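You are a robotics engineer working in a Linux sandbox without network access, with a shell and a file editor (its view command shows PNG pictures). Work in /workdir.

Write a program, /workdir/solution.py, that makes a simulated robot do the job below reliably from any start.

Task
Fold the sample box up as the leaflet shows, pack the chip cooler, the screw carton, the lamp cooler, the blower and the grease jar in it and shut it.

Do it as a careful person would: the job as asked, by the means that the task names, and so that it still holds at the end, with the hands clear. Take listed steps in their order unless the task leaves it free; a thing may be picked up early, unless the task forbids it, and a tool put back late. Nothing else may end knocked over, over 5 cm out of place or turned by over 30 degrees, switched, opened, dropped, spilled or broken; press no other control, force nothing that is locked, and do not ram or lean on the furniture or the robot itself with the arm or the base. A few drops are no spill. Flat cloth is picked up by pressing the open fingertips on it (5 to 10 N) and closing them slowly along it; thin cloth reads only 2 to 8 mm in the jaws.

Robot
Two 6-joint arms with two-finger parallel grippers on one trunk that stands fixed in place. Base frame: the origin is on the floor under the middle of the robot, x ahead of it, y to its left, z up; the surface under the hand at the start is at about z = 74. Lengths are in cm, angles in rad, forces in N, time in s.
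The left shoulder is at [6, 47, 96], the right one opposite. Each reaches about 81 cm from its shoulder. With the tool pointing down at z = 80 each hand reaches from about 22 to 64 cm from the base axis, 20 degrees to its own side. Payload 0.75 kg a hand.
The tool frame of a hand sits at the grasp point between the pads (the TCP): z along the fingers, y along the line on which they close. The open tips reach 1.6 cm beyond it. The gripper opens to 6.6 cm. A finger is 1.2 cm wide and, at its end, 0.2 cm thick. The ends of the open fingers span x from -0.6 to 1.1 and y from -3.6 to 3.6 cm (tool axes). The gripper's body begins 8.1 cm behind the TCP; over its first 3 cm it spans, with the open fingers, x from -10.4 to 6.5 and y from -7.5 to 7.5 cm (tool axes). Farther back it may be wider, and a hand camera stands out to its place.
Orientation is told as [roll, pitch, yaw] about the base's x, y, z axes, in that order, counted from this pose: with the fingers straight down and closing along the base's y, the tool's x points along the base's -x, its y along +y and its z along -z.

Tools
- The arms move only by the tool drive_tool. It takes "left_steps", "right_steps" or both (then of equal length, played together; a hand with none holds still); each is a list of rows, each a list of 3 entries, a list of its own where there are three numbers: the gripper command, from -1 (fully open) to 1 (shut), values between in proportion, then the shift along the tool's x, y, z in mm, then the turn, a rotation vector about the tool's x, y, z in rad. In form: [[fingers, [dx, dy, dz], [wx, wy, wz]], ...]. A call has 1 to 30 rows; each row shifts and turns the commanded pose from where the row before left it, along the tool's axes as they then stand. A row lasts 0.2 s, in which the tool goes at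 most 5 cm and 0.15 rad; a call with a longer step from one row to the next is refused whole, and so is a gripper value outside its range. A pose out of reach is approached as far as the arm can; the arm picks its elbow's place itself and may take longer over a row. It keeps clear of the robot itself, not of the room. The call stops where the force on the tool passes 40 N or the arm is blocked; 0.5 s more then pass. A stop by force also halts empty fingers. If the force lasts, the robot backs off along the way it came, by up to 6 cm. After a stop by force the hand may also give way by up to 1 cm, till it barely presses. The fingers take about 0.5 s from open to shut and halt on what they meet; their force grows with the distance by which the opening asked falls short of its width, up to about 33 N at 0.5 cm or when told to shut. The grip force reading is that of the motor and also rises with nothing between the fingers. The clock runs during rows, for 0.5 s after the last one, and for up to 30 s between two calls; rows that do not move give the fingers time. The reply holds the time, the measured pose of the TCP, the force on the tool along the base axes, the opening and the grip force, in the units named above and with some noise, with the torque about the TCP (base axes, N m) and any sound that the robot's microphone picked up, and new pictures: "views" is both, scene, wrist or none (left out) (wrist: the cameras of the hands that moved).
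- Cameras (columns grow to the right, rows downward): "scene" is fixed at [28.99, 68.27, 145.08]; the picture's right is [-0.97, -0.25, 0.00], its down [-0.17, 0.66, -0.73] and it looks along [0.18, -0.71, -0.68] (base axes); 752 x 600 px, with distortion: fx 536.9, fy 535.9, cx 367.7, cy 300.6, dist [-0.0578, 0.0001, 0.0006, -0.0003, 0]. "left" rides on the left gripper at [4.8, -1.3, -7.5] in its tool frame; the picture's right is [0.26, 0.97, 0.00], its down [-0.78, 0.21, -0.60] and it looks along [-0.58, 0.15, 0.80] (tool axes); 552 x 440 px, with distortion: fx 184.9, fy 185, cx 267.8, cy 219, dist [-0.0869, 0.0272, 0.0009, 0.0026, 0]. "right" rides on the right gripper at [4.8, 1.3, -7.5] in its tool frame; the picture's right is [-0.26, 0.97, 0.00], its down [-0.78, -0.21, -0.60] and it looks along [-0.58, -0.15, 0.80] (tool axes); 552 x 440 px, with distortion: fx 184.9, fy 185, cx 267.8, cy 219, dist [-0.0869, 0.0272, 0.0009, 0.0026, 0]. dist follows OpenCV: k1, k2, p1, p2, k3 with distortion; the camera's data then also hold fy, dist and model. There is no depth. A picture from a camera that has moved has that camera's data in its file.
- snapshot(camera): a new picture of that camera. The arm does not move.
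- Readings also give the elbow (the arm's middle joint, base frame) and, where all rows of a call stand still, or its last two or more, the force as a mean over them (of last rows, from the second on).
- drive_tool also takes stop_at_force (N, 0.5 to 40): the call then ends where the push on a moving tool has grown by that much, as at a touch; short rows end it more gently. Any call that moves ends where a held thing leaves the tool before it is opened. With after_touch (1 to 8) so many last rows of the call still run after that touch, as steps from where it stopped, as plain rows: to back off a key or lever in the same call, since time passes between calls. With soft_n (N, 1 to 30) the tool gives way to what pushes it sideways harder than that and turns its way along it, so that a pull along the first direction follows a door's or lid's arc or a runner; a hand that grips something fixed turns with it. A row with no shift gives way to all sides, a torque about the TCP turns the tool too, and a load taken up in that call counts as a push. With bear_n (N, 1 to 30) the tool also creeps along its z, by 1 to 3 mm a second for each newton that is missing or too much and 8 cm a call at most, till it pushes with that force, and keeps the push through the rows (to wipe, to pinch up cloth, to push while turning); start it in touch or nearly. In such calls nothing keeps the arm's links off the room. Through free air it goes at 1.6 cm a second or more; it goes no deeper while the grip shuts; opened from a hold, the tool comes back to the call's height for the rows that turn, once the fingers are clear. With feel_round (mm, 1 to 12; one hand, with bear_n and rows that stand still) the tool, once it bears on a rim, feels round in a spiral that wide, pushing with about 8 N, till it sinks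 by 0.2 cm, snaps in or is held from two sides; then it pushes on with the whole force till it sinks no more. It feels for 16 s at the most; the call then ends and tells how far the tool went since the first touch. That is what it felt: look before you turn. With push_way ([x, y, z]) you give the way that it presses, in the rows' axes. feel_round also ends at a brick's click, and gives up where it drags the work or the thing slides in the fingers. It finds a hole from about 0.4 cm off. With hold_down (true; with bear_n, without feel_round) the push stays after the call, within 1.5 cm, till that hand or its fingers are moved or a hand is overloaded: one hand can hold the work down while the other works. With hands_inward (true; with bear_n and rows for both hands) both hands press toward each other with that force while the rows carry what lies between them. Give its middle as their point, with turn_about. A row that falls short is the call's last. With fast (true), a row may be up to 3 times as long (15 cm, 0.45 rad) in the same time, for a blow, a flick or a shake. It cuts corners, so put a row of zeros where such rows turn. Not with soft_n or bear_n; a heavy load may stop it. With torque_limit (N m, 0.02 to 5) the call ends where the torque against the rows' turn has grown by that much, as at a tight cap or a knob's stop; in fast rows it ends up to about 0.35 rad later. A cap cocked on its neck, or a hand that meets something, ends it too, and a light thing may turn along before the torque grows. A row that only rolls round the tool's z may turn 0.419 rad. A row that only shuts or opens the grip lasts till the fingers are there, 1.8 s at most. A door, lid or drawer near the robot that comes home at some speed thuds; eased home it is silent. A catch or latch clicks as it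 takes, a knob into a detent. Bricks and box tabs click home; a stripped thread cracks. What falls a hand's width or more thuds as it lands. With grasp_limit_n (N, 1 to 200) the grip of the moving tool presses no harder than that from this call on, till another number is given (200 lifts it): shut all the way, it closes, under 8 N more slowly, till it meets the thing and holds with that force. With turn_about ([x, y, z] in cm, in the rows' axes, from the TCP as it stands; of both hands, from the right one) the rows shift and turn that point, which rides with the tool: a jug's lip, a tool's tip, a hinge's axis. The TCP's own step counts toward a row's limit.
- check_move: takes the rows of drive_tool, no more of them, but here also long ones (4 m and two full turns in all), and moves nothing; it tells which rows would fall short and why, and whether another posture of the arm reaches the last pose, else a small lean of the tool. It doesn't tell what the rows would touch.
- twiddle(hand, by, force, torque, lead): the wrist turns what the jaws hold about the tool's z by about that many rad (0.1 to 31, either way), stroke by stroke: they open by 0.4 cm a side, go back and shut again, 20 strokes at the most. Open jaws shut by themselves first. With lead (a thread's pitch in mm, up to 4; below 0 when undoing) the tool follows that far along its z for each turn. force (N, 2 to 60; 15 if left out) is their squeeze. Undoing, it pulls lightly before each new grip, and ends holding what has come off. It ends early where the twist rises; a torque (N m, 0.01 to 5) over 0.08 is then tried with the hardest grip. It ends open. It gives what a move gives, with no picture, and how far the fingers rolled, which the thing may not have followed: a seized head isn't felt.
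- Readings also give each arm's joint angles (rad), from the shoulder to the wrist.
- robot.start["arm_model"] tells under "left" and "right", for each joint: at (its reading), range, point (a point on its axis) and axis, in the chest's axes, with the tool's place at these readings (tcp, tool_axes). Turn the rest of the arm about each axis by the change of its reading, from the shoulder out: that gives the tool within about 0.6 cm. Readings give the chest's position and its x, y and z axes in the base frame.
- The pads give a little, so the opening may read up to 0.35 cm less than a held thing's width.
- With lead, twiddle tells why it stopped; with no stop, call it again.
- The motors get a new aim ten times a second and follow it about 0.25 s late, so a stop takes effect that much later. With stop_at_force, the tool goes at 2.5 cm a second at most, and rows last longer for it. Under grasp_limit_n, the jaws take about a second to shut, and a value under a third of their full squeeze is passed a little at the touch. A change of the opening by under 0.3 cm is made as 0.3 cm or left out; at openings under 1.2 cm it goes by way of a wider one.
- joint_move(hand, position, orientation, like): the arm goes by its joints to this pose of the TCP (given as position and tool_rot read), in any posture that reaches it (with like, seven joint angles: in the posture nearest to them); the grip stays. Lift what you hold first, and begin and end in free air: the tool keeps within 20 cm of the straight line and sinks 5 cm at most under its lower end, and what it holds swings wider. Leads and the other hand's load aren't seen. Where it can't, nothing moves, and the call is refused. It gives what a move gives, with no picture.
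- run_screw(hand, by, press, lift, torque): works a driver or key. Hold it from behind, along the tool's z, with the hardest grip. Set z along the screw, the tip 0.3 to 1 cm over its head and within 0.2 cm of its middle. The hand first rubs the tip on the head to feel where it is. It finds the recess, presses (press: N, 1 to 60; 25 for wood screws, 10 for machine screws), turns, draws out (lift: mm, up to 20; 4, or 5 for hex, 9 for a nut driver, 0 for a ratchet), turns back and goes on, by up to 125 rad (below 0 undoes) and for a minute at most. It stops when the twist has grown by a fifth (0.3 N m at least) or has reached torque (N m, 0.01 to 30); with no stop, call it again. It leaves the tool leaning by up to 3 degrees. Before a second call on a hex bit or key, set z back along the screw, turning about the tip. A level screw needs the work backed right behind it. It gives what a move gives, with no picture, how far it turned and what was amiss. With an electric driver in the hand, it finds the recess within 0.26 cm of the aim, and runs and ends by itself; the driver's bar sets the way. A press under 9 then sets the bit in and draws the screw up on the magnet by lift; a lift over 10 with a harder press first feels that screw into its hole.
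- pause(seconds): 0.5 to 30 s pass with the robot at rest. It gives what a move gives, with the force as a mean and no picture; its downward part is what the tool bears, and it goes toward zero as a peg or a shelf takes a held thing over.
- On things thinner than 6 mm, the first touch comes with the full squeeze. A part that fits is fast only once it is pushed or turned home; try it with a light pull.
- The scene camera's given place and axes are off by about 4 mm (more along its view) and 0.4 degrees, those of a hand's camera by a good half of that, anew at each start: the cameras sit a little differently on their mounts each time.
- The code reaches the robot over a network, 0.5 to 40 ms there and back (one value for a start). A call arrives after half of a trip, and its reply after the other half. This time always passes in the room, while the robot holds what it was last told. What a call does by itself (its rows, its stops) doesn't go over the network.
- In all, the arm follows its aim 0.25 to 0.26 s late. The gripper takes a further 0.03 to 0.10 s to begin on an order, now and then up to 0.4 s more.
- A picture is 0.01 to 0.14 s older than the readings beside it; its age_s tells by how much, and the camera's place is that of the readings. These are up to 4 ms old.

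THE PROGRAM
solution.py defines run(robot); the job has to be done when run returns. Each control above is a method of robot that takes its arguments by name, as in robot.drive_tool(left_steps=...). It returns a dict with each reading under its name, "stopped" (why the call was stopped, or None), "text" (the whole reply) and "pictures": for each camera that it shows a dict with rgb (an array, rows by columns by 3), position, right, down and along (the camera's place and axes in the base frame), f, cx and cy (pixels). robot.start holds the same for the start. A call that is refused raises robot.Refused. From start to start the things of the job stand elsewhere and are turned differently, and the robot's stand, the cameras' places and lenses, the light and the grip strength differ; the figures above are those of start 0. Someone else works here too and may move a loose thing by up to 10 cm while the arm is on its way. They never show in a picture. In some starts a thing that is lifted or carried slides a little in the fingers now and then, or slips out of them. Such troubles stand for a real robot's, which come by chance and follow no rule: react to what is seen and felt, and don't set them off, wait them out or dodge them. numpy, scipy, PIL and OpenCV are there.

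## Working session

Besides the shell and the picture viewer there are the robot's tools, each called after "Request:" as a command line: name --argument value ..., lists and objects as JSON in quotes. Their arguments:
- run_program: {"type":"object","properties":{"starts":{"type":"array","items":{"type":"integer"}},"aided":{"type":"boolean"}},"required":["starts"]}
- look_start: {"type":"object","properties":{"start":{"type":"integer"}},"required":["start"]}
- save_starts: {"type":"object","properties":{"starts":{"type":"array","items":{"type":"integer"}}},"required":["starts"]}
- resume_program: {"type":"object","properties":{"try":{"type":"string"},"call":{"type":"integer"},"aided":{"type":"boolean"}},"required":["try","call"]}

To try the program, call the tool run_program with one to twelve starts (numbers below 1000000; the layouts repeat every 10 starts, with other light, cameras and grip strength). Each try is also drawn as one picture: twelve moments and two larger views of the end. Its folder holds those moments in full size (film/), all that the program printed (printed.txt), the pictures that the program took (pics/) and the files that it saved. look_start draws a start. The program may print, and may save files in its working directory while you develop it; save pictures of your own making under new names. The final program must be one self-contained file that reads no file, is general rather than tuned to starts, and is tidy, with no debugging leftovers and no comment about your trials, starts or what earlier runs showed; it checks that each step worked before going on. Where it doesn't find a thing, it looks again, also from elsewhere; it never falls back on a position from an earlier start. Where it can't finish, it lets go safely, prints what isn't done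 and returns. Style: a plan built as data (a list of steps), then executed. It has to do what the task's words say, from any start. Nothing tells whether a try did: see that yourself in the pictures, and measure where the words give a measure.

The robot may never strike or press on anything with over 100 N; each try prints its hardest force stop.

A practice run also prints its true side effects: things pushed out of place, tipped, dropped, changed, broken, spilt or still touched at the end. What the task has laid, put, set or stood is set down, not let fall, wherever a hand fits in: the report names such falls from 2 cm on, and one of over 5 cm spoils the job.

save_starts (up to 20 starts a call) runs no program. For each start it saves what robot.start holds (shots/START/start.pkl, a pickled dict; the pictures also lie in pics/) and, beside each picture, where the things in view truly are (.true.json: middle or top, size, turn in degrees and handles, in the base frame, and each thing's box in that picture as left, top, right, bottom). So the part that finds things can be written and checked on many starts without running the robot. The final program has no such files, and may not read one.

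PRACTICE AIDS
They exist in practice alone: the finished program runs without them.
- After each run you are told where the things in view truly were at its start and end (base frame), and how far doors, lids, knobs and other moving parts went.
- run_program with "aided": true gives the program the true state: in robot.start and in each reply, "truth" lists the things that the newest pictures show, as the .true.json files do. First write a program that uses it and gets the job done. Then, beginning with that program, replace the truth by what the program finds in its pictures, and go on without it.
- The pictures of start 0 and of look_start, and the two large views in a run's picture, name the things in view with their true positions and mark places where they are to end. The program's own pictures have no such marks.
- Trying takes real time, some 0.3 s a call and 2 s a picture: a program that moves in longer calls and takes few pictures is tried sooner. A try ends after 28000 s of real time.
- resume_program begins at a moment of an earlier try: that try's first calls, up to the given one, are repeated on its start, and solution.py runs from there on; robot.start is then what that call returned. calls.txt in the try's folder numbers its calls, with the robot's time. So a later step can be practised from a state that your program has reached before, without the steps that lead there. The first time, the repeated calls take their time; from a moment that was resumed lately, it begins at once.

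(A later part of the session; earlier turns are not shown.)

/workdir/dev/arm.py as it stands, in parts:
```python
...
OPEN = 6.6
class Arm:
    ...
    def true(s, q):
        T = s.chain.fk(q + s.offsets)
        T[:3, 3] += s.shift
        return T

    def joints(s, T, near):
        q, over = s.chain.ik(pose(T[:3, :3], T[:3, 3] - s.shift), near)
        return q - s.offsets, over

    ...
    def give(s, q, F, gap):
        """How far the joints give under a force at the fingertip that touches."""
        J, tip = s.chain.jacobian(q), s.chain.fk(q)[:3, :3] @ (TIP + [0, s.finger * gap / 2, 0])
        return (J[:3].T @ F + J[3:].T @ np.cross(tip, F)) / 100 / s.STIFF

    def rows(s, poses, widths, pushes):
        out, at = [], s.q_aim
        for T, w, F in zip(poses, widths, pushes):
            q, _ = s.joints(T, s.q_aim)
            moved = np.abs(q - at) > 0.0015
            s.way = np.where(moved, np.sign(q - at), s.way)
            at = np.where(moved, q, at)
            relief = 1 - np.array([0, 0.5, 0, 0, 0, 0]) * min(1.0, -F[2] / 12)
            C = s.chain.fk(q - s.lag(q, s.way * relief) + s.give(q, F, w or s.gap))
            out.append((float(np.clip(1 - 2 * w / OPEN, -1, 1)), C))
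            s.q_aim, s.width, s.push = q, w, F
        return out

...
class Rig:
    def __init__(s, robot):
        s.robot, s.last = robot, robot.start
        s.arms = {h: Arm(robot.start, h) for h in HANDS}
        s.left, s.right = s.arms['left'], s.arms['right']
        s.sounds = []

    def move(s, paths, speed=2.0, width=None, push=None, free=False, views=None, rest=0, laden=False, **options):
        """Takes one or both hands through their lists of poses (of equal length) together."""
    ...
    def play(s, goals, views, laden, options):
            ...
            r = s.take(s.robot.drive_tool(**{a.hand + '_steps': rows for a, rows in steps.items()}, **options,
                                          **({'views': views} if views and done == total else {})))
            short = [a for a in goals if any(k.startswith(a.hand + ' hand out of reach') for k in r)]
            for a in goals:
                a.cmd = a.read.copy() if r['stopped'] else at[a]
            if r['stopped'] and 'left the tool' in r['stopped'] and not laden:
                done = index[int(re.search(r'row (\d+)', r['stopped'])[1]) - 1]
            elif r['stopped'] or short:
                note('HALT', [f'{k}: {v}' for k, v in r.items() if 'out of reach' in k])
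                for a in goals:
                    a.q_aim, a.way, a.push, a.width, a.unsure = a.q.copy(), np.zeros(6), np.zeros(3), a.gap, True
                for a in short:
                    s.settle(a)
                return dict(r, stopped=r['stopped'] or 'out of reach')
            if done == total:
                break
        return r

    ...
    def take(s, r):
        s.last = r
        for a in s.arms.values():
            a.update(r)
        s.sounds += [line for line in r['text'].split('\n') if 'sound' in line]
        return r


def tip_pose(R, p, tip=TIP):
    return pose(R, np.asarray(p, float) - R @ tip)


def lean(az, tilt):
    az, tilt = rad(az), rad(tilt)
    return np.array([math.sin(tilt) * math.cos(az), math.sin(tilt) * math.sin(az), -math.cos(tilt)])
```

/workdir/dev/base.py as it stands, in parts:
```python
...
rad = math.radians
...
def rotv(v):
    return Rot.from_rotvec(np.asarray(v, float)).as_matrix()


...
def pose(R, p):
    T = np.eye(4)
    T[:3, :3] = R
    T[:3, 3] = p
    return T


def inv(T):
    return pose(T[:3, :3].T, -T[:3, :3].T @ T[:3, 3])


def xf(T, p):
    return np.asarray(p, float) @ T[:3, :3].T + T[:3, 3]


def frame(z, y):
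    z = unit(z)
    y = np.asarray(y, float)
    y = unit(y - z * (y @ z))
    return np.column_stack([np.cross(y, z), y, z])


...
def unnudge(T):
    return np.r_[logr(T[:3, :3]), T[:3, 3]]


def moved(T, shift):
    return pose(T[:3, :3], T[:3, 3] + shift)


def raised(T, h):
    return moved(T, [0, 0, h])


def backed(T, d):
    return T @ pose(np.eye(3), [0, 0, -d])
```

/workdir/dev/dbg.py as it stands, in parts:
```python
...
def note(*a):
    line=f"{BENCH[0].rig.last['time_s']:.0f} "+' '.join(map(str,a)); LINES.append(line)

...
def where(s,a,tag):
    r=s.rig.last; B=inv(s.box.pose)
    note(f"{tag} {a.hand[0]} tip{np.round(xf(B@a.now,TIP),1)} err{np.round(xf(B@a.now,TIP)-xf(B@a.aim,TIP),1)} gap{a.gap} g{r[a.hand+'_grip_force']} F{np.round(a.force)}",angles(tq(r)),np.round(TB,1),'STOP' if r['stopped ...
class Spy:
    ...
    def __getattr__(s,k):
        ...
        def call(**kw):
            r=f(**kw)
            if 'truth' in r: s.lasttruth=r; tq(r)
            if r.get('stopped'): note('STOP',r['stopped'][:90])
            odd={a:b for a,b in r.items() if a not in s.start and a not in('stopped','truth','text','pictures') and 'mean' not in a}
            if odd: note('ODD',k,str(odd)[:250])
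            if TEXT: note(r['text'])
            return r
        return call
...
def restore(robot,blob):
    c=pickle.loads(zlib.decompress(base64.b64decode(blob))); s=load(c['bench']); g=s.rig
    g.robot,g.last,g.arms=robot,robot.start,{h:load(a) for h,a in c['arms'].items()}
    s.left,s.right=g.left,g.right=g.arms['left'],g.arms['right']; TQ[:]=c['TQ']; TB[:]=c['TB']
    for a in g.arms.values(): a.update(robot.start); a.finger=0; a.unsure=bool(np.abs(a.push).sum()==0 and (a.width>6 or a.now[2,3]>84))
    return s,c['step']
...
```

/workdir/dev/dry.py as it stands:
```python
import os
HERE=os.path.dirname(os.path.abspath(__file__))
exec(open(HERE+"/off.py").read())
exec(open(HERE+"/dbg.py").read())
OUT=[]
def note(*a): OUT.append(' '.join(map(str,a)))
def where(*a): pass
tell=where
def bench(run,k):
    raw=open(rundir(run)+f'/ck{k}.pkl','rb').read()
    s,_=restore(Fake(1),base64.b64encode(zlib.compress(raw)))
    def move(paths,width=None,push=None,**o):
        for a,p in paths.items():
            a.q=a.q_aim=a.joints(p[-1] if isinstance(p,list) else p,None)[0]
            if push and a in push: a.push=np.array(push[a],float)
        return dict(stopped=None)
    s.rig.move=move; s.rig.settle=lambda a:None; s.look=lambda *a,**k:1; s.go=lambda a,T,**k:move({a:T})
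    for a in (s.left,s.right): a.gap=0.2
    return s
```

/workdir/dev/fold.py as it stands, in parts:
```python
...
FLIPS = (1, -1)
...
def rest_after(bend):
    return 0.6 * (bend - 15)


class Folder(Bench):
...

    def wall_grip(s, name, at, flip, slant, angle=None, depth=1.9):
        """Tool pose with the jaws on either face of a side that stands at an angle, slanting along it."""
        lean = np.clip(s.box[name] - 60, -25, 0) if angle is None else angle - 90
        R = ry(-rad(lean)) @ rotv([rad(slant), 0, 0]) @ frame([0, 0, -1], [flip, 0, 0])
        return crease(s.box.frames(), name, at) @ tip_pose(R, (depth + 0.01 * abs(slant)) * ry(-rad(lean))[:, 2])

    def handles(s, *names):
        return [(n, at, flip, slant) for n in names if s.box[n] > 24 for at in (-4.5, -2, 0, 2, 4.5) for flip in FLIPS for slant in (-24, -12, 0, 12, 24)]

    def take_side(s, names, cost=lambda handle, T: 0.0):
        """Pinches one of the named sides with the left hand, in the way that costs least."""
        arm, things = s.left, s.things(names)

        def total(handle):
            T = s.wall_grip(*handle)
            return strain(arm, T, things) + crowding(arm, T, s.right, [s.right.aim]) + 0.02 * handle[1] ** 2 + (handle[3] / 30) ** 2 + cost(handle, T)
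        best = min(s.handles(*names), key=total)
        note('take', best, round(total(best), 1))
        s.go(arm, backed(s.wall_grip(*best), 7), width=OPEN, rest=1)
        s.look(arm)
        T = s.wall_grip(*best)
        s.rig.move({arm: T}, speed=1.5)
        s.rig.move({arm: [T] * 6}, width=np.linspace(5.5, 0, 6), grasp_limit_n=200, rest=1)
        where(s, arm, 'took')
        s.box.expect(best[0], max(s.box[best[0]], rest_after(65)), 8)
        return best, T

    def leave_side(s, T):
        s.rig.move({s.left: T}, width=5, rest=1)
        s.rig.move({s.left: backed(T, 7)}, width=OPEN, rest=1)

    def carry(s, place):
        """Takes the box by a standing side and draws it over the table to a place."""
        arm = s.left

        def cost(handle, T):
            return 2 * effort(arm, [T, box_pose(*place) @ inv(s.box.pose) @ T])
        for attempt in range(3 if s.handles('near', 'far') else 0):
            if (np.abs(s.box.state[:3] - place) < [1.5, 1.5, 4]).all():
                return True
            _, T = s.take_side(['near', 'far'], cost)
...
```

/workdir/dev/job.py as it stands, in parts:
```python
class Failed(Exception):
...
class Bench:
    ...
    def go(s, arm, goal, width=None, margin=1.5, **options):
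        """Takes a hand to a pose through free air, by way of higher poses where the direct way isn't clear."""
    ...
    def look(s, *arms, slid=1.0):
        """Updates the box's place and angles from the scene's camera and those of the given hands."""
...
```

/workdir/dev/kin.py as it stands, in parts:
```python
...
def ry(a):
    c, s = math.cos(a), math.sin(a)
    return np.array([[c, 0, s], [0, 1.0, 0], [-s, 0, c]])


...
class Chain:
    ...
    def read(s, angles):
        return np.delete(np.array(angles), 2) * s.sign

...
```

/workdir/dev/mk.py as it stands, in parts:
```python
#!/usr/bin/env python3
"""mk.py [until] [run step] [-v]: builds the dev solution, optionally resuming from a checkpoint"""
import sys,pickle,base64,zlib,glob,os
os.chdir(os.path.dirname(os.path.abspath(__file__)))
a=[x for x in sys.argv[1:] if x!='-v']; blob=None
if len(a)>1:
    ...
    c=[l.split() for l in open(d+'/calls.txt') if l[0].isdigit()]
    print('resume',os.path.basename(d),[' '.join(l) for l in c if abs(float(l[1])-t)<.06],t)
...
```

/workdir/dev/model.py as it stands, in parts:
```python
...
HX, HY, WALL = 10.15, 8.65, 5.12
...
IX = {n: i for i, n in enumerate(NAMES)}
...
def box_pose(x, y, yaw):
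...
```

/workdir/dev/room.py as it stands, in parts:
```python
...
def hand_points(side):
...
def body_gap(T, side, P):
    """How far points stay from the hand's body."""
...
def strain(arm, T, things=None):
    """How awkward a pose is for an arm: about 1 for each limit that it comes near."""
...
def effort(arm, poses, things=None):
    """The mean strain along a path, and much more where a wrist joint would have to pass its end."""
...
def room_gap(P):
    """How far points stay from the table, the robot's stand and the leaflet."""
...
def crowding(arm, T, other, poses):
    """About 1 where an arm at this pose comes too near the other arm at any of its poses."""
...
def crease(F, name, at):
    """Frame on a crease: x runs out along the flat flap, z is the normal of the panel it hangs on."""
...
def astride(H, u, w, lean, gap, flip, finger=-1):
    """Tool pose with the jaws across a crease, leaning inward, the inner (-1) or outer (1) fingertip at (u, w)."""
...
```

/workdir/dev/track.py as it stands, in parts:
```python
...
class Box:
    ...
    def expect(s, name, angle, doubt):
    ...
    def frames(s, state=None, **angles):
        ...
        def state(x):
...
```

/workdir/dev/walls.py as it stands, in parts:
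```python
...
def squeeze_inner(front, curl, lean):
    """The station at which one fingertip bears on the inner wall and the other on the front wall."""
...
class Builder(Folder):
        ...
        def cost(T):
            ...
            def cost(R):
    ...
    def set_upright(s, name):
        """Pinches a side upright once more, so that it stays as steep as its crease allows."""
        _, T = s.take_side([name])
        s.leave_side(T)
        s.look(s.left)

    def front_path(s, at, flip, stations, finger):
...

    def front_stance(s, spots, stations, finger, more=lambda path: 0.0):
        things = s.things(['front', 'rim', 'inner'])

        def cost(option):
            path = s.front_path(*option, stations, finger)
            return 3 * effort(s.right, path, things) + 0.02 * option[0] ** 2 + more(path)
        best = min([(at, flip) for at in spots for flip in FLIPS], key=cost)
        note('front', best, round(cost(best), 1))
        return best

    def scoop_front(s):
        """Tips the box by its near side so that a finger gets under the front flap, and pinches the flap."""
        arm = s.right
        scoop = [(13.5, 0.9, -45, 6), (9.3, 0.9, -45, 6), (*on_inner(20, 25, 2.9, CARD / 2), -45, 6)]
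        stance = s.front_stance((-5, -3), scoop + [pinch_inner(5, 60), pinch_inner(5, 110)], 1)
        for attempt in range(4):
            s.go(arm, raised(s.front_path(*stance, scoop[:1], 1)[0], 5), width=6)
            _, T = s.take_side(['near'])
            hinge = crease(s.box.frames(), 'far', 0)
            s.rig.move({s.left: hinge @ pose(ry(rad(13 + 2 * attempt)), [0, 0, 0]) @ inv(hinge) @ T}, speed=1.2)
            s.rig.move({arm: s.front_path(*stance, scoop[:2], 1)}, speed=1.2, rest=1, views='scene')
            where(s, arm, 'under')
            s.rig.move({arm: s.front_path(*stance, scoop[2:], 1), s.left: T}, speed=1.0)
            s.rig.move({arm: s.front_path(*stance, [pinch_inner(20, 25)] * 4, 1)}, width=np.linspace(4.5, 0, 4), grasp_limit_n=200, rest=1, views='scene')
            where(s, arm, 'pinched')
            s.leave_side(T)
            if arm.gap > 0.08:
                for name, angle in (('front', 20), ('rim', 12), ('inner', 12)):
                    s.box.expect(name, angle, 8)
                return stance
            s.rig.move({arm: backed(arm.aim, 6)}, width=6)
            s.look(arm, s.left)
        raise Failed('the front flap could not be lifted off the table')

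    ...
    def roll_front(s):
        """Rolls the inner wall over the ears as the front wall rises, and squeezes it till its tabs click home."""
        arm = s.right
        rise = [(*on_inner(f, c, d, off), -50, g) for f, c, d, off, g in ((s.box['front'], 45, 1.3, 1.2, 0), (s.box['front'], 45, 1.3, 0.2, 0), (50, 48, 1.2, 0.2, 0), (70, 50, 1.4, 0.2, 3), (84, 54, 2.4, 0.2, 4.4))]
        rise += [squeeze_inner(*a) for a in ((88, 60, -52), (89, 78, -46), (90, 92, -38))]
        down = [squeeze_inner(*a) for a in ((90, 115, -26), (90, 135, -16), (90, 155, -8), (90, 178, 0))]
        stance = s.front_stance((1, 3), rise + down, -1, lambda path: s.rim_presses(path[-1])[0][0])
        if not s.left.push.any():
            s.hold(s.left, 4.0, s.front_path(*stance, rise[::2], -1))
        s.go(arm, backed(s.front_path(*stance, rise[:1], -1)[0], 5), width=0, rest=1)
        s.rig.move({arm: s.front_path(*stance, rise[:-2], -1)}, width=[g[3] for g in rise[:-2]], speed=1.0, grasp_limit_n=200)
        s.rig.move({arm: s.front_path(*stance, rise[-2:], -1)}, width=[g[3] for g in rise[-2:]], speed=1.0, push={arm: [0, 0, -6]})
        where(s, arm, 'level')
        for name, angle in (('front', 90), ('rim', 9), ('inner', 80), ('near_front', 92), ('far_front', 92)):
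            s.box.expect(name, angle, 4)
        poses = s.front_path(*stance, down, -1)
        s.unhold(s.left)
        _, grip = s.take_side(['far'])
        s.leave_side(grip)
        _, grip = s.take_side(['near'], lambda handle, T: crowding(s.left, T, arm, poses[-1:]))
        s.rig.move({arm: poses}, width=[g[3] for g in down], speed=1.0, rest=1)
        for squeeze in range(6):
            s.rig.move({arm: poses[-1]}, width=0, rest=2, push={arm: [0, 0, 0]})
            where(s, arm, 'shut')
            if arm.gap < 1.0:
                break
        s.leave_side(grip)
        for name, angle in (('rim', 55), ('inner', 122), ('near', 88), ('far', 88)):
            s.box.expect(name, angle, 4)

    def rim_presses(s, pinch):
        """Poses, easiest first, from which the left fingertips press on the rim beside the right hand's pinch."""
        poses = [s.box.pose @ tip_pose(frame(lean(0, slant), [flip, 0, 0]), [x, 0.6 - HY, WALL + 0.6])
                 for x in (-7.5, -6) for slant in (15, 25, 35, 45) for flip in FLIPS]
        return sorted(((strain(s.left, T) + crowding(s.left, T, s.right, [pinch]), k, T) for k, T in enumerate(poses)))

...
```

```bash
cd /workdir/dev; python - <<'E'
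s=open('dbg.py').read()
s=s.replace("""'pictures') and 'mean' not in a}""","""'pictures','taken') and 'mean' not in a and 'allow' not in a}""").replace("            if TEXT: note(r['text'])\n","")
s=s.replace(""",s.rig.sounds or ''); s.rig.sounds=[]""",")")
open('dbg.py','w').write(s)
s=open('arm.py').read()
s=s.replace("""        s.sounds += [line for line in r['text'].split('\\n') if 'sound' in line]""","""        s.clicks += r.get('heard', '').count('click')""").replace("        s.sounds = []","        s.clicks = 0")
s=s.replace("                note('HALT', [f'{k}: {v}' for k, v in r.items() if 'out of reach' in k])\n","")
open('arm.py','w').write(s)
s=open('dbg.py').read()
s=s.replace("    s.left,s.right=g.left,g.right=","    g.clicks=getattr(g,'clicks',0); s.left,s.right=g.left,g.right=")
open('dbg.py','w').write(s)
s=open('walls.py').read()
a=s.index("    def rim_presses(s, pinch):")
s=s[:a]+'''    def rim_press(s, pinch):
        """The easiest pose in which the left fingertips press on the rim beside the right hand's pinch, and its cost."""
        poses = [s.box.pose @ tip_pose(frame(lean(0, slant), [flip, 0, 0]), [-8, 0.45 - HY, WALL + 0.6]) for slant in (20, 28, 36, 44) for flip in FLIPS]
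        costs = [strain(s.left, T) + 2 * crowding(s.left, moved(T, [1.5, 0, -2]), s.right, [pinch]) for T in poses]
        return poses[np.argmin(costs)], min(costs)

    def seat_front(s):
        """Presses the rim down, beside the light pinch that keeps the inner wall in, till both tabs click."""
        left, right = s.left, s.right
        (T, cost), clicks = s.rim_press(right.aim), s.rig.clicks
        note('press', round(cost, 1), np.round(T[:3, 2], 2))
        s.go(left, raised(T, 3), width=0)
        for attempt in range(5):
            spot = moved(T, s.box.pose[:3, 1] * (0, 0, 0.4, -0.4, 0)[attempt])
            s.rig.move({left: raised(spot, 1.5)}, push={left: [0, 0, 0]})
            s.rig.move({left: raised(spot, 0.3)}, speed=0.7)
            s.rig.move({left: [spot] * 3}, push={left: [0, 0, -22 - attempt]})
            s.rig.move({right: right.aim}, width=1.4, grasp_limit_n=200, push={right: [0, 0, -4]}, rest=2)
            where(s, left, 'pressed')
            for width, limit in ((0, 7), (1.5, 200), (0, 200)):
                if s.rig.clicks < clicks + 2:
                    s.rig.move({right: right.aim}, width=width, grasp_limit_n=limit, rest=2)
                    where(s, right, f'jaws {width}')
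            if s.rig.clicks >= clicks + 2:
                break
        s.rig.move({left: raised(spot, 4)}, push={left: [0, 0, 0]})
        s.rig.move({right: right.aim}, width=4, grasp_limit_n=200, push={right: [0, 0, 0]}, rest=1)
        s.rig.move({right: raised(right.aim, 8)}, rest=1)
        if s.rig.clicks < clicks + 2:
            raise Failed('the tabs of the front wall did not click')
        for name, angle in (('front', 89.5), ('rim', 81), ('inner', 98.5), ('near', 89), ('far', 89), ('near_front', 89.6), ('far_front', 89.6)):
            s.box.expect(name, angle, 0)
        s.look(left, right, slid=0.5)
'''
s=s.replace("s.front_stance((1, 3), rise + down, -1, lambda path: s.rim_presses(path[-1])[0][0])","s.front_stance((3, 4.5), rise + down, -1, lambda path: s.rim_press(path[-1])[1])")
open('walls.py','w').write(s)
E
cat > an17.py <<'E'
from dry import *
for place in ((39.5,4,-5),(39,2,-5),(39,3,-10),(39,3,0),(40,2,5),(38,3,-8)):
    s=bench('055',9); s.box.state[:3]=place; OUT.clear()
    down = [squeeze_inner(90,178,0)]
    for at in (3,4.5):
        for flip in (-1,):
            T=s.front_path(at,flip,down,-1)[0]; P,c=s.rim_press(T)
            print(place,at,flip,round(strain(s.right,T),1),round(c,1),P[:3,2],P[:3,0],round(strain(s.left,P),1))
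E
python an17.py;./mk.py 11 055 9
```

```text
(39.5, 4, -5) 3 -1 2.4 6.0 [ 0.59 -0.05 -0.81] [0.09 1.   0.  ] 4.2
(39.5, 4, -5) 4.5 -1 3.3 3.2 [ 0.47 -0.04 -0.88] [0.09 1.   0.  ] 0.8
(39, 2, -5) 3 -1 0.9 7.7 [ 0.59 -0.05 -0.81] [0.09 1.   0.  ] 5.9
(39, 2, -5) 4.5 -1 1.5 4.9 [ 0.47 -0.04 -0.88] [0.09 1.   0.  ] 2.4
(39, 3, -10) 3 -1 0.9 8.3 [ 0.58 -0.1  -0.81] [0.17 0.98 0.  ] 6.5
(39, 3, -10) 4.5 -1 1.5 5.9 [ 0.46 -0.08 -0.88] [0.17 0.98 0.  ] 3.5
(39, 3, 0) 3 -1 2.0 5.2 [ 0.59  0.   -0.81] [0. 1. 0.] 3.4
(39, 3, 0) 4.5 -1 3.0 3.5 [ 0.59  0.   -0.81] [0. 1. 0.] 3.4
(40, 2, 5) 3 -1 2.6 4.6 [ 0.69  0.06 -0.72] [-0.09  1.    0.  ] 4.6
(40, 2, 5) 4.5 -1 4.0 4.0 [ 0.59  0.05 -0.81] [-0.09  1.    0.  ] 3.9
(38, 3, -8) 3 -1 0.7 9.8 [ 0.46 -0.07 -0.88] [0.14 0.99 0.  ] 3.5
(38, 3, -8) 4.5 -1 1.2 5.9 [ 0.46 -0.07 -0.88] [0.14 0.99 0.  ] 3.5
resume 055_start1 ['607 927.7 s drive_tool', '608 927.7 s snapshot'] 927.7
```

```bash
cd /workdir/dev; python - <<'E'
s=open('arm.py').read()
s=s.replace("    def rows(s, poses","""    def pressing(s, T, F):
        \"\"\"The pose to aim at so that the shut fingertips, held up at T, press with force F.\"\"\"
        q = s.joints(T, None)[0]
        return s.true(q + s.give(q, np.array(F, float), 0))

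    def rows(s, poses""")
open('arm.py','w').write(s)
s=open('walls.py').read()
s=s.replace("""[-8, 0.45 - HY, WALL + 0.6]) for slant in (20, 28, 36, 44) for flip in FLIPS]
        costs = [strain(s.left, T) + 2 * crowding(s.left, moved(T, [1.5, 0, -2]), s.right, [pinch]) for T in poses]""","""[x, 0.45 - HY, WALL + 0.6])
                 for x in (-8, -6.5) for slant in (4, 12, 20, 28) for flip in FLIPS]
        costs = [strain(s.left, P) + crowding(s.left, P, s.right, [pinch]) for P in [s.left.pressing(T, [0, 0, -26]) for T in poses]]""")
open('walls.py','w').write(s)
E
cat > an17.py <<'E'
from dry import *
for place in ((39.5,4,-5),(41,3,-5),(41,1,-5),(41,3,-15),(41,3,-25),(42,1,-15),(43,0,-10),(43,2,-25)):
    s=bench('055',9); s.box.state[:3]=place; OUT.clear()
    down = [squeeze_inner(90,178,0)]
    for at in (3,4.5):
        for flip in (-1,):
            T=s.front_path(at,flip,down,-1)[0]; P,c=s.rim_press(T); Q=s.left.pressing(P,[0,0,-26])
            print(place,at,flip,round(strain(s.right,T),1),round(c,1),(inv(s.box.pose)@P)[:3,2],round((inv(s.box.pose)@P)[0,3],1),'reach',round(s.left.joints(P,None)[1],1),'room',round(room_gap(xf(Q,hand_points(1))),1),'gap',round(body_gap(Q,1,xf(T,hand_points(-1))),1), unnudge(inv(P)@Q))
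E
python an17.py
```

```text
(39.5, 4, -5) 3 -1 2.4 8.1 [ 0.34 -0.   -0.94] -7.0 reach -6.7 room 1.0 gap 1.5 [ 0.19  0.06 -0.07  1.4  -5.34  3.5 ]
(39.5, 4, -5) 4.5 -1 3.3 4.4 [ 0.34 -0.   -0.94] -7.0 reach -6.7 room 1.0 gap 3.0 [ 0.19  0.06 -0.07  1.4  -5.34  3.5 ]
(41, 3, -5) 3 -1 2.6 5.0 [ 0.34 -0.   -0.94] -8.5 reach -5.9 room 0.9 gap 3.1 [ 0.19  0.06 -0.06  1.36 -5.47  3.6 ]
(41, 3, -5) 4.5 -1 3.7 2.8 [ 0.34 -0.   -0.94] -7.0 reach -5.3 room 2.2 gap 3.1 [ 0.2   0.06 -0.06  1.27 -5.58  3.69]
(41, 1, -5) 3 -1 1.3 6.9 [ 0.47 -0.   -0.88] -7.3 reach -4.6 room 0.5 gap 3.5 [ 0.25  0.06 -0.08  1.42 -7.23  3.32]
(41, 1, -5) 4.5 -1 2.1 4.5 [ 0.34 -0.   -0.94] -7.0 reach -3.4 room 2.0 gap 3.3 [ 0.21  0.05 -0.05  1.16 -5.87  3.92]
(41, 3, -15) 3 -1 1.4 7.2 [ 0.34  0.   -0.94] -7.0 reach -8.7 room 1.4 gap 1.4 [-0.17 -0.05 -0.06 -1.31  5.06  3.42]
(41, 3, -15) 4.5 -1 2.0 3.0 [ 0.21  0.   -0.98] -8.3 reach -7.8 room 1.7 gap 2.7 [-0.14 -0.05 -0.03 -1.27  3.78  3.72]
(41, 3, -25) 3 -1 0.7 7.3 [ 0.34  0.   -0.94] -7.0 reach -11.4 room 1.3 gap 1.4 [-0.16 -0.05 -0.05 -1.18  4.75  3.15]
(41, 3, -25) 4.5 -1 1.0 3.4 [ 0.21  0.   -0.98] -8.3 reach -10.3 room 1.4 gap 2.8 [-0.13 -0.04 -0.03 -1.06  3.69  3.43]
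(42, 1, -15) 3 -1 0.9 4.6 [ 0.34  0.   -0.94] -8.5 reach -7.4 room 0.9 gap 2.9 [-0.18 -0.05 -0.06 -1.27  5.24  3.58]
(42, 1, -15) 4.5 -1 1.4 2.3 [ 0.34  0.   -0.94] -7.0 reach -6.5 room 2.3 gap 3.0 [-0.18 -0.05 -0.05 -1.18  5.36  3.7 ]
(43, 0, -10) 3 -1 1.3 3.2 [ 0.47  0.   -0.88] -7.3 reach -4.6 room 1.8 gap 3.5 [ 0.24  0.05 -0.09  1.14 -7.2   3.41]
(43, 0, -10) 4.5 -1 2.0 2.1 [ 0.34 -0.   -0.94] -8.5 reach -4.6 room 2.1 gap 4.6 [-0.2  -0.05 -0.05 -1.23  5.64  3.89]
(43, 2, -25) 3 -1 1.1 2.5 [ 0.47 -0.   -0.88] -7.3 reach -11.8 room 1.9 gap 2.8 [-0.17 -0.06 -0.08 -1.41  5.65  2.85]
(43, 2, -25) 4.5 -1 1.4 0.6 [ 0.47 -0.   -0.88] -7.3 reach -11.8 room 1.9 gap 4.3 [-0.17 -0.06 -0.08 -1.41  5.65  2.85]
```

```bash
cd /workdir/dev; python - <<'E'
import re
s=open('fold.py').read()
a=s.index("    def wall_grip(")
s=s[:a]+'''    def wall_grip(s, name, at, flip, slant, angle=None, depth=1.9):
        """Tool pose with the jaws on either face of a wall that stands at an angle, slanting along it."""
        lean = np.clip(s.box[name] - 60, -25, 0) if angle is None else angle - 90
        R = ry(-rad(lean)) @ rotv([rad(slant), 0, 0]) @ frame([0, 0, -1], [flip, 0, 0])
        return crease(s.box.frames(), name, at) @ tip_pose(R, ry(-rad(lean)) @ [-0.3 * (name == 'front'), 0, depth + 0.01 * abs(slant)])

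    def handles(s, *names):
        return [(n, at, flip, slant) for n in names if s.box[n] > 24 for at in (-4.5, -2, 0, 2, 4.5) for flip in FLIPS for slant in (-24, -12, 0, 12, 24)]

    def take_wall(s, arm, names, cost=lambda handle, T: 0.0):
        """Pinches one of the named walls, in the way that costs least."""
        other, things = s.other(arm), s.things(names + ['rim', 'inner'] * ('front' in names))

        def total(handle):
            T = s.wall_grip(*handle)
            return strain(arm, T, things) + crowding(arm, T, other, [other.aim]) + 0.02 * handle[1] ** 2 + (handle[3] / 30) ** 2 + cost(handle, T)
        best = min(s.handles(*names), key=total)
        note('take', best, round(total(best), 1))
        s.go(arm, backed(s.wall_grip(*best), 7), width=OPEN, rest=1)
        s.look(arm)
        T = s.wall_grip(*best)
        s.rig.move({arm: T}, speed=1.5)
        s.rig.move({arm: [T] * 6}, width=np.linspace(5.5, 0, 6), grasp_limit_n=200, rest=1)
        where(s, arm, 'took')
        if s.box[best[0]] < rest_after(65):
            s.box.expect(best[0], rest_after(65), 8)
        return best, T

    def leave_wall(s, arm):
        s.rig.move({arm: arm.aim}, width=5, grasp_limit_n=200, push={arm: [0, 0, 0]}, rest=1)
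        s.rig.move({arm: backed(arm.aim, 7)}, width=OPEN, rest=1)

    def moved_with_box(s, T, place):
        return box_pose(*place) @ inv(s.box.pose) @ T

    def drag(s, arm, place):
        """Draws the box, which this hand has pinched, over the table to a place."""
        goal = s.moved_with_box(arm.aim, place)
        s.rig.move({arm: [raised(arm.aim, 0.4), raised(goal, 0.4), goal]}, speed=2.0, rest=1)
        s.box.state[:3] = place

    def carry(s, place):
        """Takes the box by a standing side and draws it to a place."""
        arm = s.left
        for attempt in range(3 if s.handles('near', 'far') else 0):
            if (np.abs(s.box.state[:3] - place) < [1.5, 1.5, 4]).all():
                return True
            s.take_wall(arm, ['near', 'far'], lambda handle, T: 2 * effort(arm, [T, s.moved_with_box(T, place)]))
            s.drag(arm, place)
            s.leave_wall(arm)
            s.look(arm, slid=2.0)
        return (np.abs(s.box.state[:3] - place) < [3, 3, 6]).all()

    def move_box(s, place):
        if not s.carry(place):
            raise Failed('the box could not be moved to where the hands reach it')
'''
open('fold.py','w').write(s)
s=open('walls.py').read()
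s=s.replace("_, T = s.take_side([name])\n        s.leave_side(T)","s.take_wall(s.left, [name])\n        s.leave_wall(s.left)")
s=s.replace("_, T = s.take_side(['near'])","_, T = s.take_wall(s.left, ['near'])").replace("s.leave_side(T)","s.leave_wall(s.left)").replace("s.leave_side(grip)","s.leave_wall(s.left)")
s=s.replace("_, grip = s.take_side([","s.take_wall(s.left, [")
s=s.replace("stance = s.front_stance((3, 4.5), rise + down, -1, lambda path: s.rim_press(path[-1])[1])","stance = 4.0, -1")
s=s.replace("def front_stance(s, spots, stations, finger, more=lambda path: 0.0):","def front_stance(s, spots, stations, finger):").replace(" + more(path)","")
s=s.replace("def seat_front(s):","def seat_front(s, place):").replace("""        (T, cost), clicks =""","""        s.drag(right, place)
        (T, cost), clicks =""")
s=s.replace("s.left.pressing(T, [0, 0, -26])","s.left.pressing(T, 13 * (T[:3, 2] + [0, 0, -1]))").replace("push={left: [0, 0, -22 - attempt]}","push={left: (11 + attempt / 2) * (T[:3, 2] + [0, 0, -1])}")
s=s.replace("""        s.rig.move({right: right.aim}, width=4, grasp_limit_n=200, push={right: [0, 0, 0]}, rest=1)
        s.rig.move({right: raised(right.aim, 8)}, rest=1)
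""","""        s.leave_wall(right)
""")
open('walls.py','w').write(s)
E
cat > lid.py <<'E'
# flap: (where along its crease it is worked, how far out it is pinched, how far the finger's edge leads its middle)
LID_FLAPS = {'near_wing': (26.4, 2.6, 1.1), 'far_wing': (26.4, 2.6, 1.1), 'tuck': (0.0, 1.9, 0.1)}


class Lidder(Builder):
    """The work on the lid, for which the right hand holds the box by its front wall."""

    def tipped(s, T, angle):
        hinge = crease(s.box.frames(), 'front', 0)
        return hinge @ pose(ry(rad(angle)), [0, 0, 0]) @ inv(hinge) @ T

    def lid_scoop(s, flip):
        """Tool poses in which the lower fingertip goes under the lid's end and takes it up."""
        stations = [(28.5, 0.9, -45), (23, 0.9, -45)] + [(23 * math.cos(rad(a)) + 0.3, 23 * math.sin(rad(a)), 0.4 * a - 50) for a in (12, 28, 44, 60, 76, 94)]
        return [astride(crease(s.box.frames(), 'back', 0), *station, 6, flip, 1) for station in stations]

    def raise_lid(s, place):
        """Tips the box forward so that a finger gets under the lid, and bends the back wall upright."""
        left, right = s.left, s.right
        s.take_wall(right, ['front'], lambda handle, T: 2 * effort(right, [T, s.moved_with_box(T, place)]))
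        s.drag(right, place)
        grip = right.aim
        flip = min(FLIPS, key=lambda f: effort(left, s.lid_scoop(f)))
        note('lid', flip, round(effort(left, s.lid_scoop(flip)), 1))
        for attempt in range(3):
            s.go(left, backed(s.lid_scoop(flip)[0], 6), width=6, rest=1)
            s.look(left)
            path = s.lid_scoop(flip)
            s.rig.move({right: s.tipped(grip, 7 + 2 * attempt), left: path[0]}, speed=1.0, rest=1)
            s.rig.move({left: path[1]}, speed=1.2, views='both')
            where(s, left, 'under')
            s.rig.move({left: path[2], right: grip}, speed=1.5)
            s.rig.move({left: path[3:]}, speed=2.0, rest=2, views='scene')
            where(s, left, 'up')
            s.rig.move({left: path[-2:3:-1] + [backed(path[4], 7)]}, speed=2.5, rest=1)
            s.box.expect('back', 45, 25)
            s.box.expect('lid', 0, 5)
            s.box.expect('tuck', 0, 5)
            s.look(left, slid=0.5)
            if s.box['back'] > 30:
                return
        raise Failed('the lid could not be raised')

    def flap_frame(s, name, flip, **angles):
        """A lid flap's crease, and in it the tool's axes when it points down the lid with the jaws across it."""
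        F = s.box.frames(**angles)
        H = crease(F, name, LID_FLAPS[name][0])
        return H, frame(-H[:3, :3].T @ F[IX['lid'], :3, 1], [0, 0, flip])

    def flap_turn(s, name, flip):
        """Tool poses in which the pinched flap is turned up; the lid sinks meanwhile where that spares the wrist."""
        path = []
        for share in np.linspace(0, 1, 6):
            sink = share * (s.box['back'] - 25) * (name == 'tuck')
            (H, R), turn = s.flap_frame(name, flip, back=s.box['back'] - sink), ry(-rad(s.box[name] + share * (105 - s.box[name])))
            path.append(H @ tip_pose(turn @ R, turn[:, 0] * LID_FLAPS[name][1]))
        return path

    def flap_squeeze(s, name, flip):
        """Tool poses and openings in which one finger takes a raised flap on round and the other backs the lid."""
        (H, R), path, gaps = s.flap_frame(name, flip), [], []
        for angle, slack, off in ((s.box[name], 2.5, 2.0), (s.box[name], 2.5, 0.2), (96, 2.3, 0.2), (112, 0.5, 0.2), (135, 0.4, 0.2), (165, 0.3, 0.2)):
            u, w = 3.0 * math.cos(rad(angle)), 3.0 * math.sin(rad(angle))
            path.append(H @ tip_pose(R, [u + off + LID_FLAPS[name][2], 0, (w - slack) / 2]))
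            gaps.append(w + slack)
        return path, gaps

    def fold_flap(s, name, rest):
        """Bends a wing or the tuck flat against the lid, so that it springs back to a right angle."""
        arm = s.left
        for attempt in range(6):
            if s.box[name] > rest:
                return
            turn = s.box[name] < 42

            def poses(flip):
                return s.flap_turn(name, flip) if turn else s.flap_squeeze(name, flip)[0]
            flip = min(FLIPS, key=lambda f: effort(arm, poses(f)) + 0.05 * abs(arm.joints(poses(f)[0], None)[0][5] - arm.q[5]))
            note('flap', name, turn, flip, round(effort(arm, poses(flip)), 1))
            s.go(arm, backed(poses(flip)[0], 10 if name != 'tuck' else 5), width=5, rest=1)
            s.look(arm, slid=0.5)
            if turn:
                path = poses(flip)
                s.rig.move({arm: path[0]}, speed=1.5)
                s.rig.move({arm: path[:1] * 4}, width=np.linspace(3.6, 0, 4), grasp_limit_n=200, rest=1, views='wrist')
                where(s, arm, 'pinched')
                s.rig.move({arm: path[1:]}, speed=1.5, rest=2)
                where(s, arm, 'turned')
                s.rig.move({arm: path[-2:2:-1]}, speed=2)
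                s.rig.move({arm: path[3]}, width=2.0, rest=1)
                s.box.expect(name, 55, 20)
            else:
                path, gaps = s.flap_squeeze(name, flip)
                s.rig.move({arm: path[:3]}, width=gaps[:3], speed=1.5, views='wrist')
                where(s, arm, 'square')
                s.rig.move({arm: path[3:]}, width=gaps[3:], speed=0.7)
                for squeeze in range(2):
                    s.rig.move({arm: path[-1]}, width=0, rest=4)
                    where(s, arm, 'squeezed')
                s.rig.move({arm: path[-2:1:-1] + [path[0]]}, width=gaps[-2:1:-1] + [5], speed=1.0)
                s.box.expect(name, 88, 20)
            s.rig.move({arm: backed(arm.aim, 10 if name != 'tuck' else 5)}, speed=2.5, rest=1)
            s.box.expect('back', s.box['back'], 8)
            s.box.expect('lid', s.box['lid'], 5)
            s.box.expect('tuck', s.box['tuck'], max(5, s.box.doubt[3 + IX['tuck']]))
            s.look(arm, slid=0.5)
        raise Failed(f'the {name} does not stay bent')
E
cat > plan.py <<'E'
class Job(Lidder):
    pass


SIDES, ENDS, FRONT, SEAT, LID = (42, 20, 3), (40, 10, 0), (39, 4, -5), (42, 1, -15), (41, 2, 0)
PLAN = [
    ('survey',),
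    ('fold_side', 'near', 28),
    ('fold_side', 'near', 82, SIDES),
    ('fold_side', 'far', 82, SIDES),
    ('move_box', ENDS),
    ('fold_ears', 'front', 88),
    ('fold_ears', 'back', 88),
    ('set_upright', 'far'),
    ('raise_front', FRONT),
    ('roll_front',),
    ('seat_front', SEAT),
    ('raise_lid', LID),
    ('fold_flap', 'near_wing', 84),
    ('fold_flap', 'far_wing', 84),
    ('fold_flap', 'tuck', 80),
]
E
echo "base kin cam model arm see track room job fold walls lid plan" > parts.txt
cat > an17.py <<'E'
from dry import *
print(bench('055',9).left.chain.range)
for place in ((41,2,0),(44,2,0),(41,-2,0),(41,2,10),(44,0,10),(41,2,-10),(44,-2,20)):
    s=bench('055',9); s.box.state[:3]=place; L=s.left
    out=[[round(effort(L,s.lid_scoop(f)),1) for f in FLIPS]]
    s.box.expect('back',50,0)
    for n in LID_FLAPS:
        out.append([round(effort(L,s.flap_turn(n,f)),1) for f in FLIPS]); s.box.expect(n,55,0)
        out.append([round(effort(L,s.flap_squeeze(n,f)[0]),1) for f in FLIPS])
    print(place,np.array(out).tolist(), round(min(strain(s.right,s.wall_grip('front',0,f,sl,90)) for f in FLIPS for sl in (0,12,-12)),1))
E
python an17.py
```

```text
[[-3.05  3.05]
 [-1.82  1.22]
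 [ 0.03  3.11]
 [-3.05  3.05]
 [-1.83  2.2 ]
 [-3.05  3.05]]
(41, 2, 0) [[0.2, 20.8], [20.5, 0.0], [0.6, 0.0], [0.5, 0.0], [2.8, 0.0], [20.6, 0.0], [1.5, 0.0]] 0.0
(44, 2, 0) [[0.4, 21.1], [20.5, 0.0], [0.6, 0.0], [0.7, 0.0], [3.8, 0.2], [20.7, 0.0], [1.8, 0.0]] 0.2
(41, -2, 0) [[0.6, 20.9], [20.4, 0.0], [1.5, 0.0], [0.8, 0.0], [4.4, 0.0], [20.6, 0.0], [2.7, 0.0]] 0.0
(41, 2, 10) [[0.1, 20.3], [20.5, 0.0], [2.8, 0.0], [0.5, 0.0], [3.0, 0.0], [20.6, 0.0], [3.1, 0.0]] 0.0
(44, 0, 10) [[0.5, 20.7], [20.5, 0.0], [3.3, 0.0], [0.8, 0.0], [4.7, 0.0], [20.7, 0.0], [4.1, 0.0]] 0.0
(41, 2, -10) [[0.3, 20.8], [20.8, 0.0], [0.1, 0.0], [1.2, 0.9], [3.8, 1.1], [21.1, 0.0], [0.9, 0.0]] 0.0
(44, -2, 20) [[0.7, 22.3], [2.1, 2.0], [3.0, 2.2], [20.7, 0.0], [3.3, 0.0], [0.2, 0.0], [1.4, 0.0]] 0.0
```

```bash
cd /workdir/dev; ./mk.py 13 055 9
```

```text
resume 055_start1 ['607 927.7 s drive_tool', '608 927.7 s snapshot'] 927.7
```

Request:
resume_program --try "055_start1" --call 608 --aided true

```text
start 1: the program ran to its end; ended at 1167 s after 130 calls; force stops 0; side effects: sample box front is still touched; sample box inner is still touched; picture: runs/064_start1/film.png
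truly, at the start (base frame, cm): sample box middle [42.0, 3.9, 74.1], turned 13.0 degrees; chip cooler middle [36.5, -21.9, 75.2], turned -65.0 degrees; sample box inside top [42.0, 4.0, 74.3], turned 13.0 degrees; screw carton middle [42.6, -34.2, 75.1], turned -107.0 degrees; lamp cooler middle [46.3, -25.4, 75.2], turned -98.0 degrees; blower middle [60.3, -19.6, 75.0], turned -125.0 degrees; grease jar middle [57.0, -35.9, 75.4], turned -105.0 degrees; sample box left side middle [29.6, 1.0, 74.1], turned to 0.0 degrees (shut 90.0, open 0.0); sample box left back ear middle [27.1, 11.9, 74.1], turned to 0.0 degrees (shut 90.0, open 0.0); sample box left front ear middle [32.1, -9.9, 74.1], turned to -0.0 degrees (shut 90.0, open 0.0); sample box back wall middle [39.5, 14.8, 74.1], turned to -0.0 degrees (shut 90.0, open 0.0); sample box front wall middle [44.5, -7.1, 74.1], turned to -0.0 degrees (shut 90.0, open 0.0); sample box wall top middle [45.2, -9.9, 74.1], turned to -0.0 degrees (shut 90.0, open 0.0); sample box left lid wing middle [25.6, 23.0, 74.1], turned to 0.0 degrees (shut 90.0, open 0.0); sample box inner wall middle [45.8, -12.6, 74.1], turned to -0.0 degrees (shut 90.0, open 0.0); sample box lid middle [37.1, 25.3, 74.1], turned to -0.0 degrees (shut 90.0, open 0.0)
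truly, at the end (base frame, cm): sample box middle [42.2, 2.1, 74.1], turned -3.0 degrees; chip cooler middle [36.5, -21.9, 75.2], turned -65.0 degrees; sample box inside top [42.2, 2.2, 74.3], turned -3.0 degrees; screw carton middle [42.6, -34.2, 75.1], turned -107.0 degrees; lamp cooler middle [46.3, -25.4, 75.2], turned -98.0 degrees; blower middle [60.3, -19.6, 75.0], turned -125.0 degrees; grease jar middle [57.0, -35.9, 75.4], turned -105.0 degrees; sample box inner wall middle [41.7, -5.9, 76.9], turned to 104.9 degrees (shut 90.0, open 0.0); sample box front wall middle [41.7, -6.6, 76.7], turned to 89.9 degrees (shut 90.0, open 0.0); sample box wall top middle [41.7, -6.3, 79.3], turned to 75.4 degrees (shut 90.0, open 0.0); sample box right side middle [52.4, 1.5, 76.7], turned to 88.8 degrees (shut 90.0, open 0.0); sample box left side middle [32.0, 2.6, 76.7], turned to 88.6 degrees (shut 90.0, open 0.0); sample box lid flap middle [43.6, 28.6, 89.3], turned to -5.9 degrees (shut 90.0, open 0.0); sample box left lid wing middle [33.4, 20.3, 84.3], turned to 88.8 degrees (shut 90.0, open 0.0); sample box right back ear middle [50.0, 10.2, 76.8], turned to 85.1 degrees (shut 90.0, open 0.0); sample box back wall middle [42.7, 12.8, 75.6], turned to 35.7 degrees (shut 90.0, open 0.0)
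truly, parts that move: sample box left side turns from 90 (shut) to 0 (open) degrees: 0 at the start, 0 to 89.6 on the way, 88.6 at the end; sample box left back ear turns from 90 (shut) to 0 (open) degrees: 0 at the start, 0 to 82.8 on the way, 82.8 at the end; sample box left front ear turns from 90 (shut) to 0 (open) degrees: -0 at the start, -0 to 93.5 on the way, 89.6 at the end; sample box back wall turns from 90 (shut) to 0 (open) degrees: -0 at the start, -0.9 to 90.5 on the way, 35.7 at the end; sample box front wall turns from 90 (shut) to 0 (open) degrees: -0 at the start, -0 to 90.6 on the way, 89.9 at the end; sample box wall top turns from 90 (shut) to 0 (open) degrees: -0 at the start, -0 to 79.4 on the way, 75.4 at the end; sample box left lid wing turns from 90 (shut) to 0 (open) degrees: 0 at the start, 0 to 157.6 on the way, 88.8 at the end; sample box inner wall turns from 90 (shut) to 0 (open) degrees: -0 at the start, -0 to 125 on the way, 104.9 at the end
```

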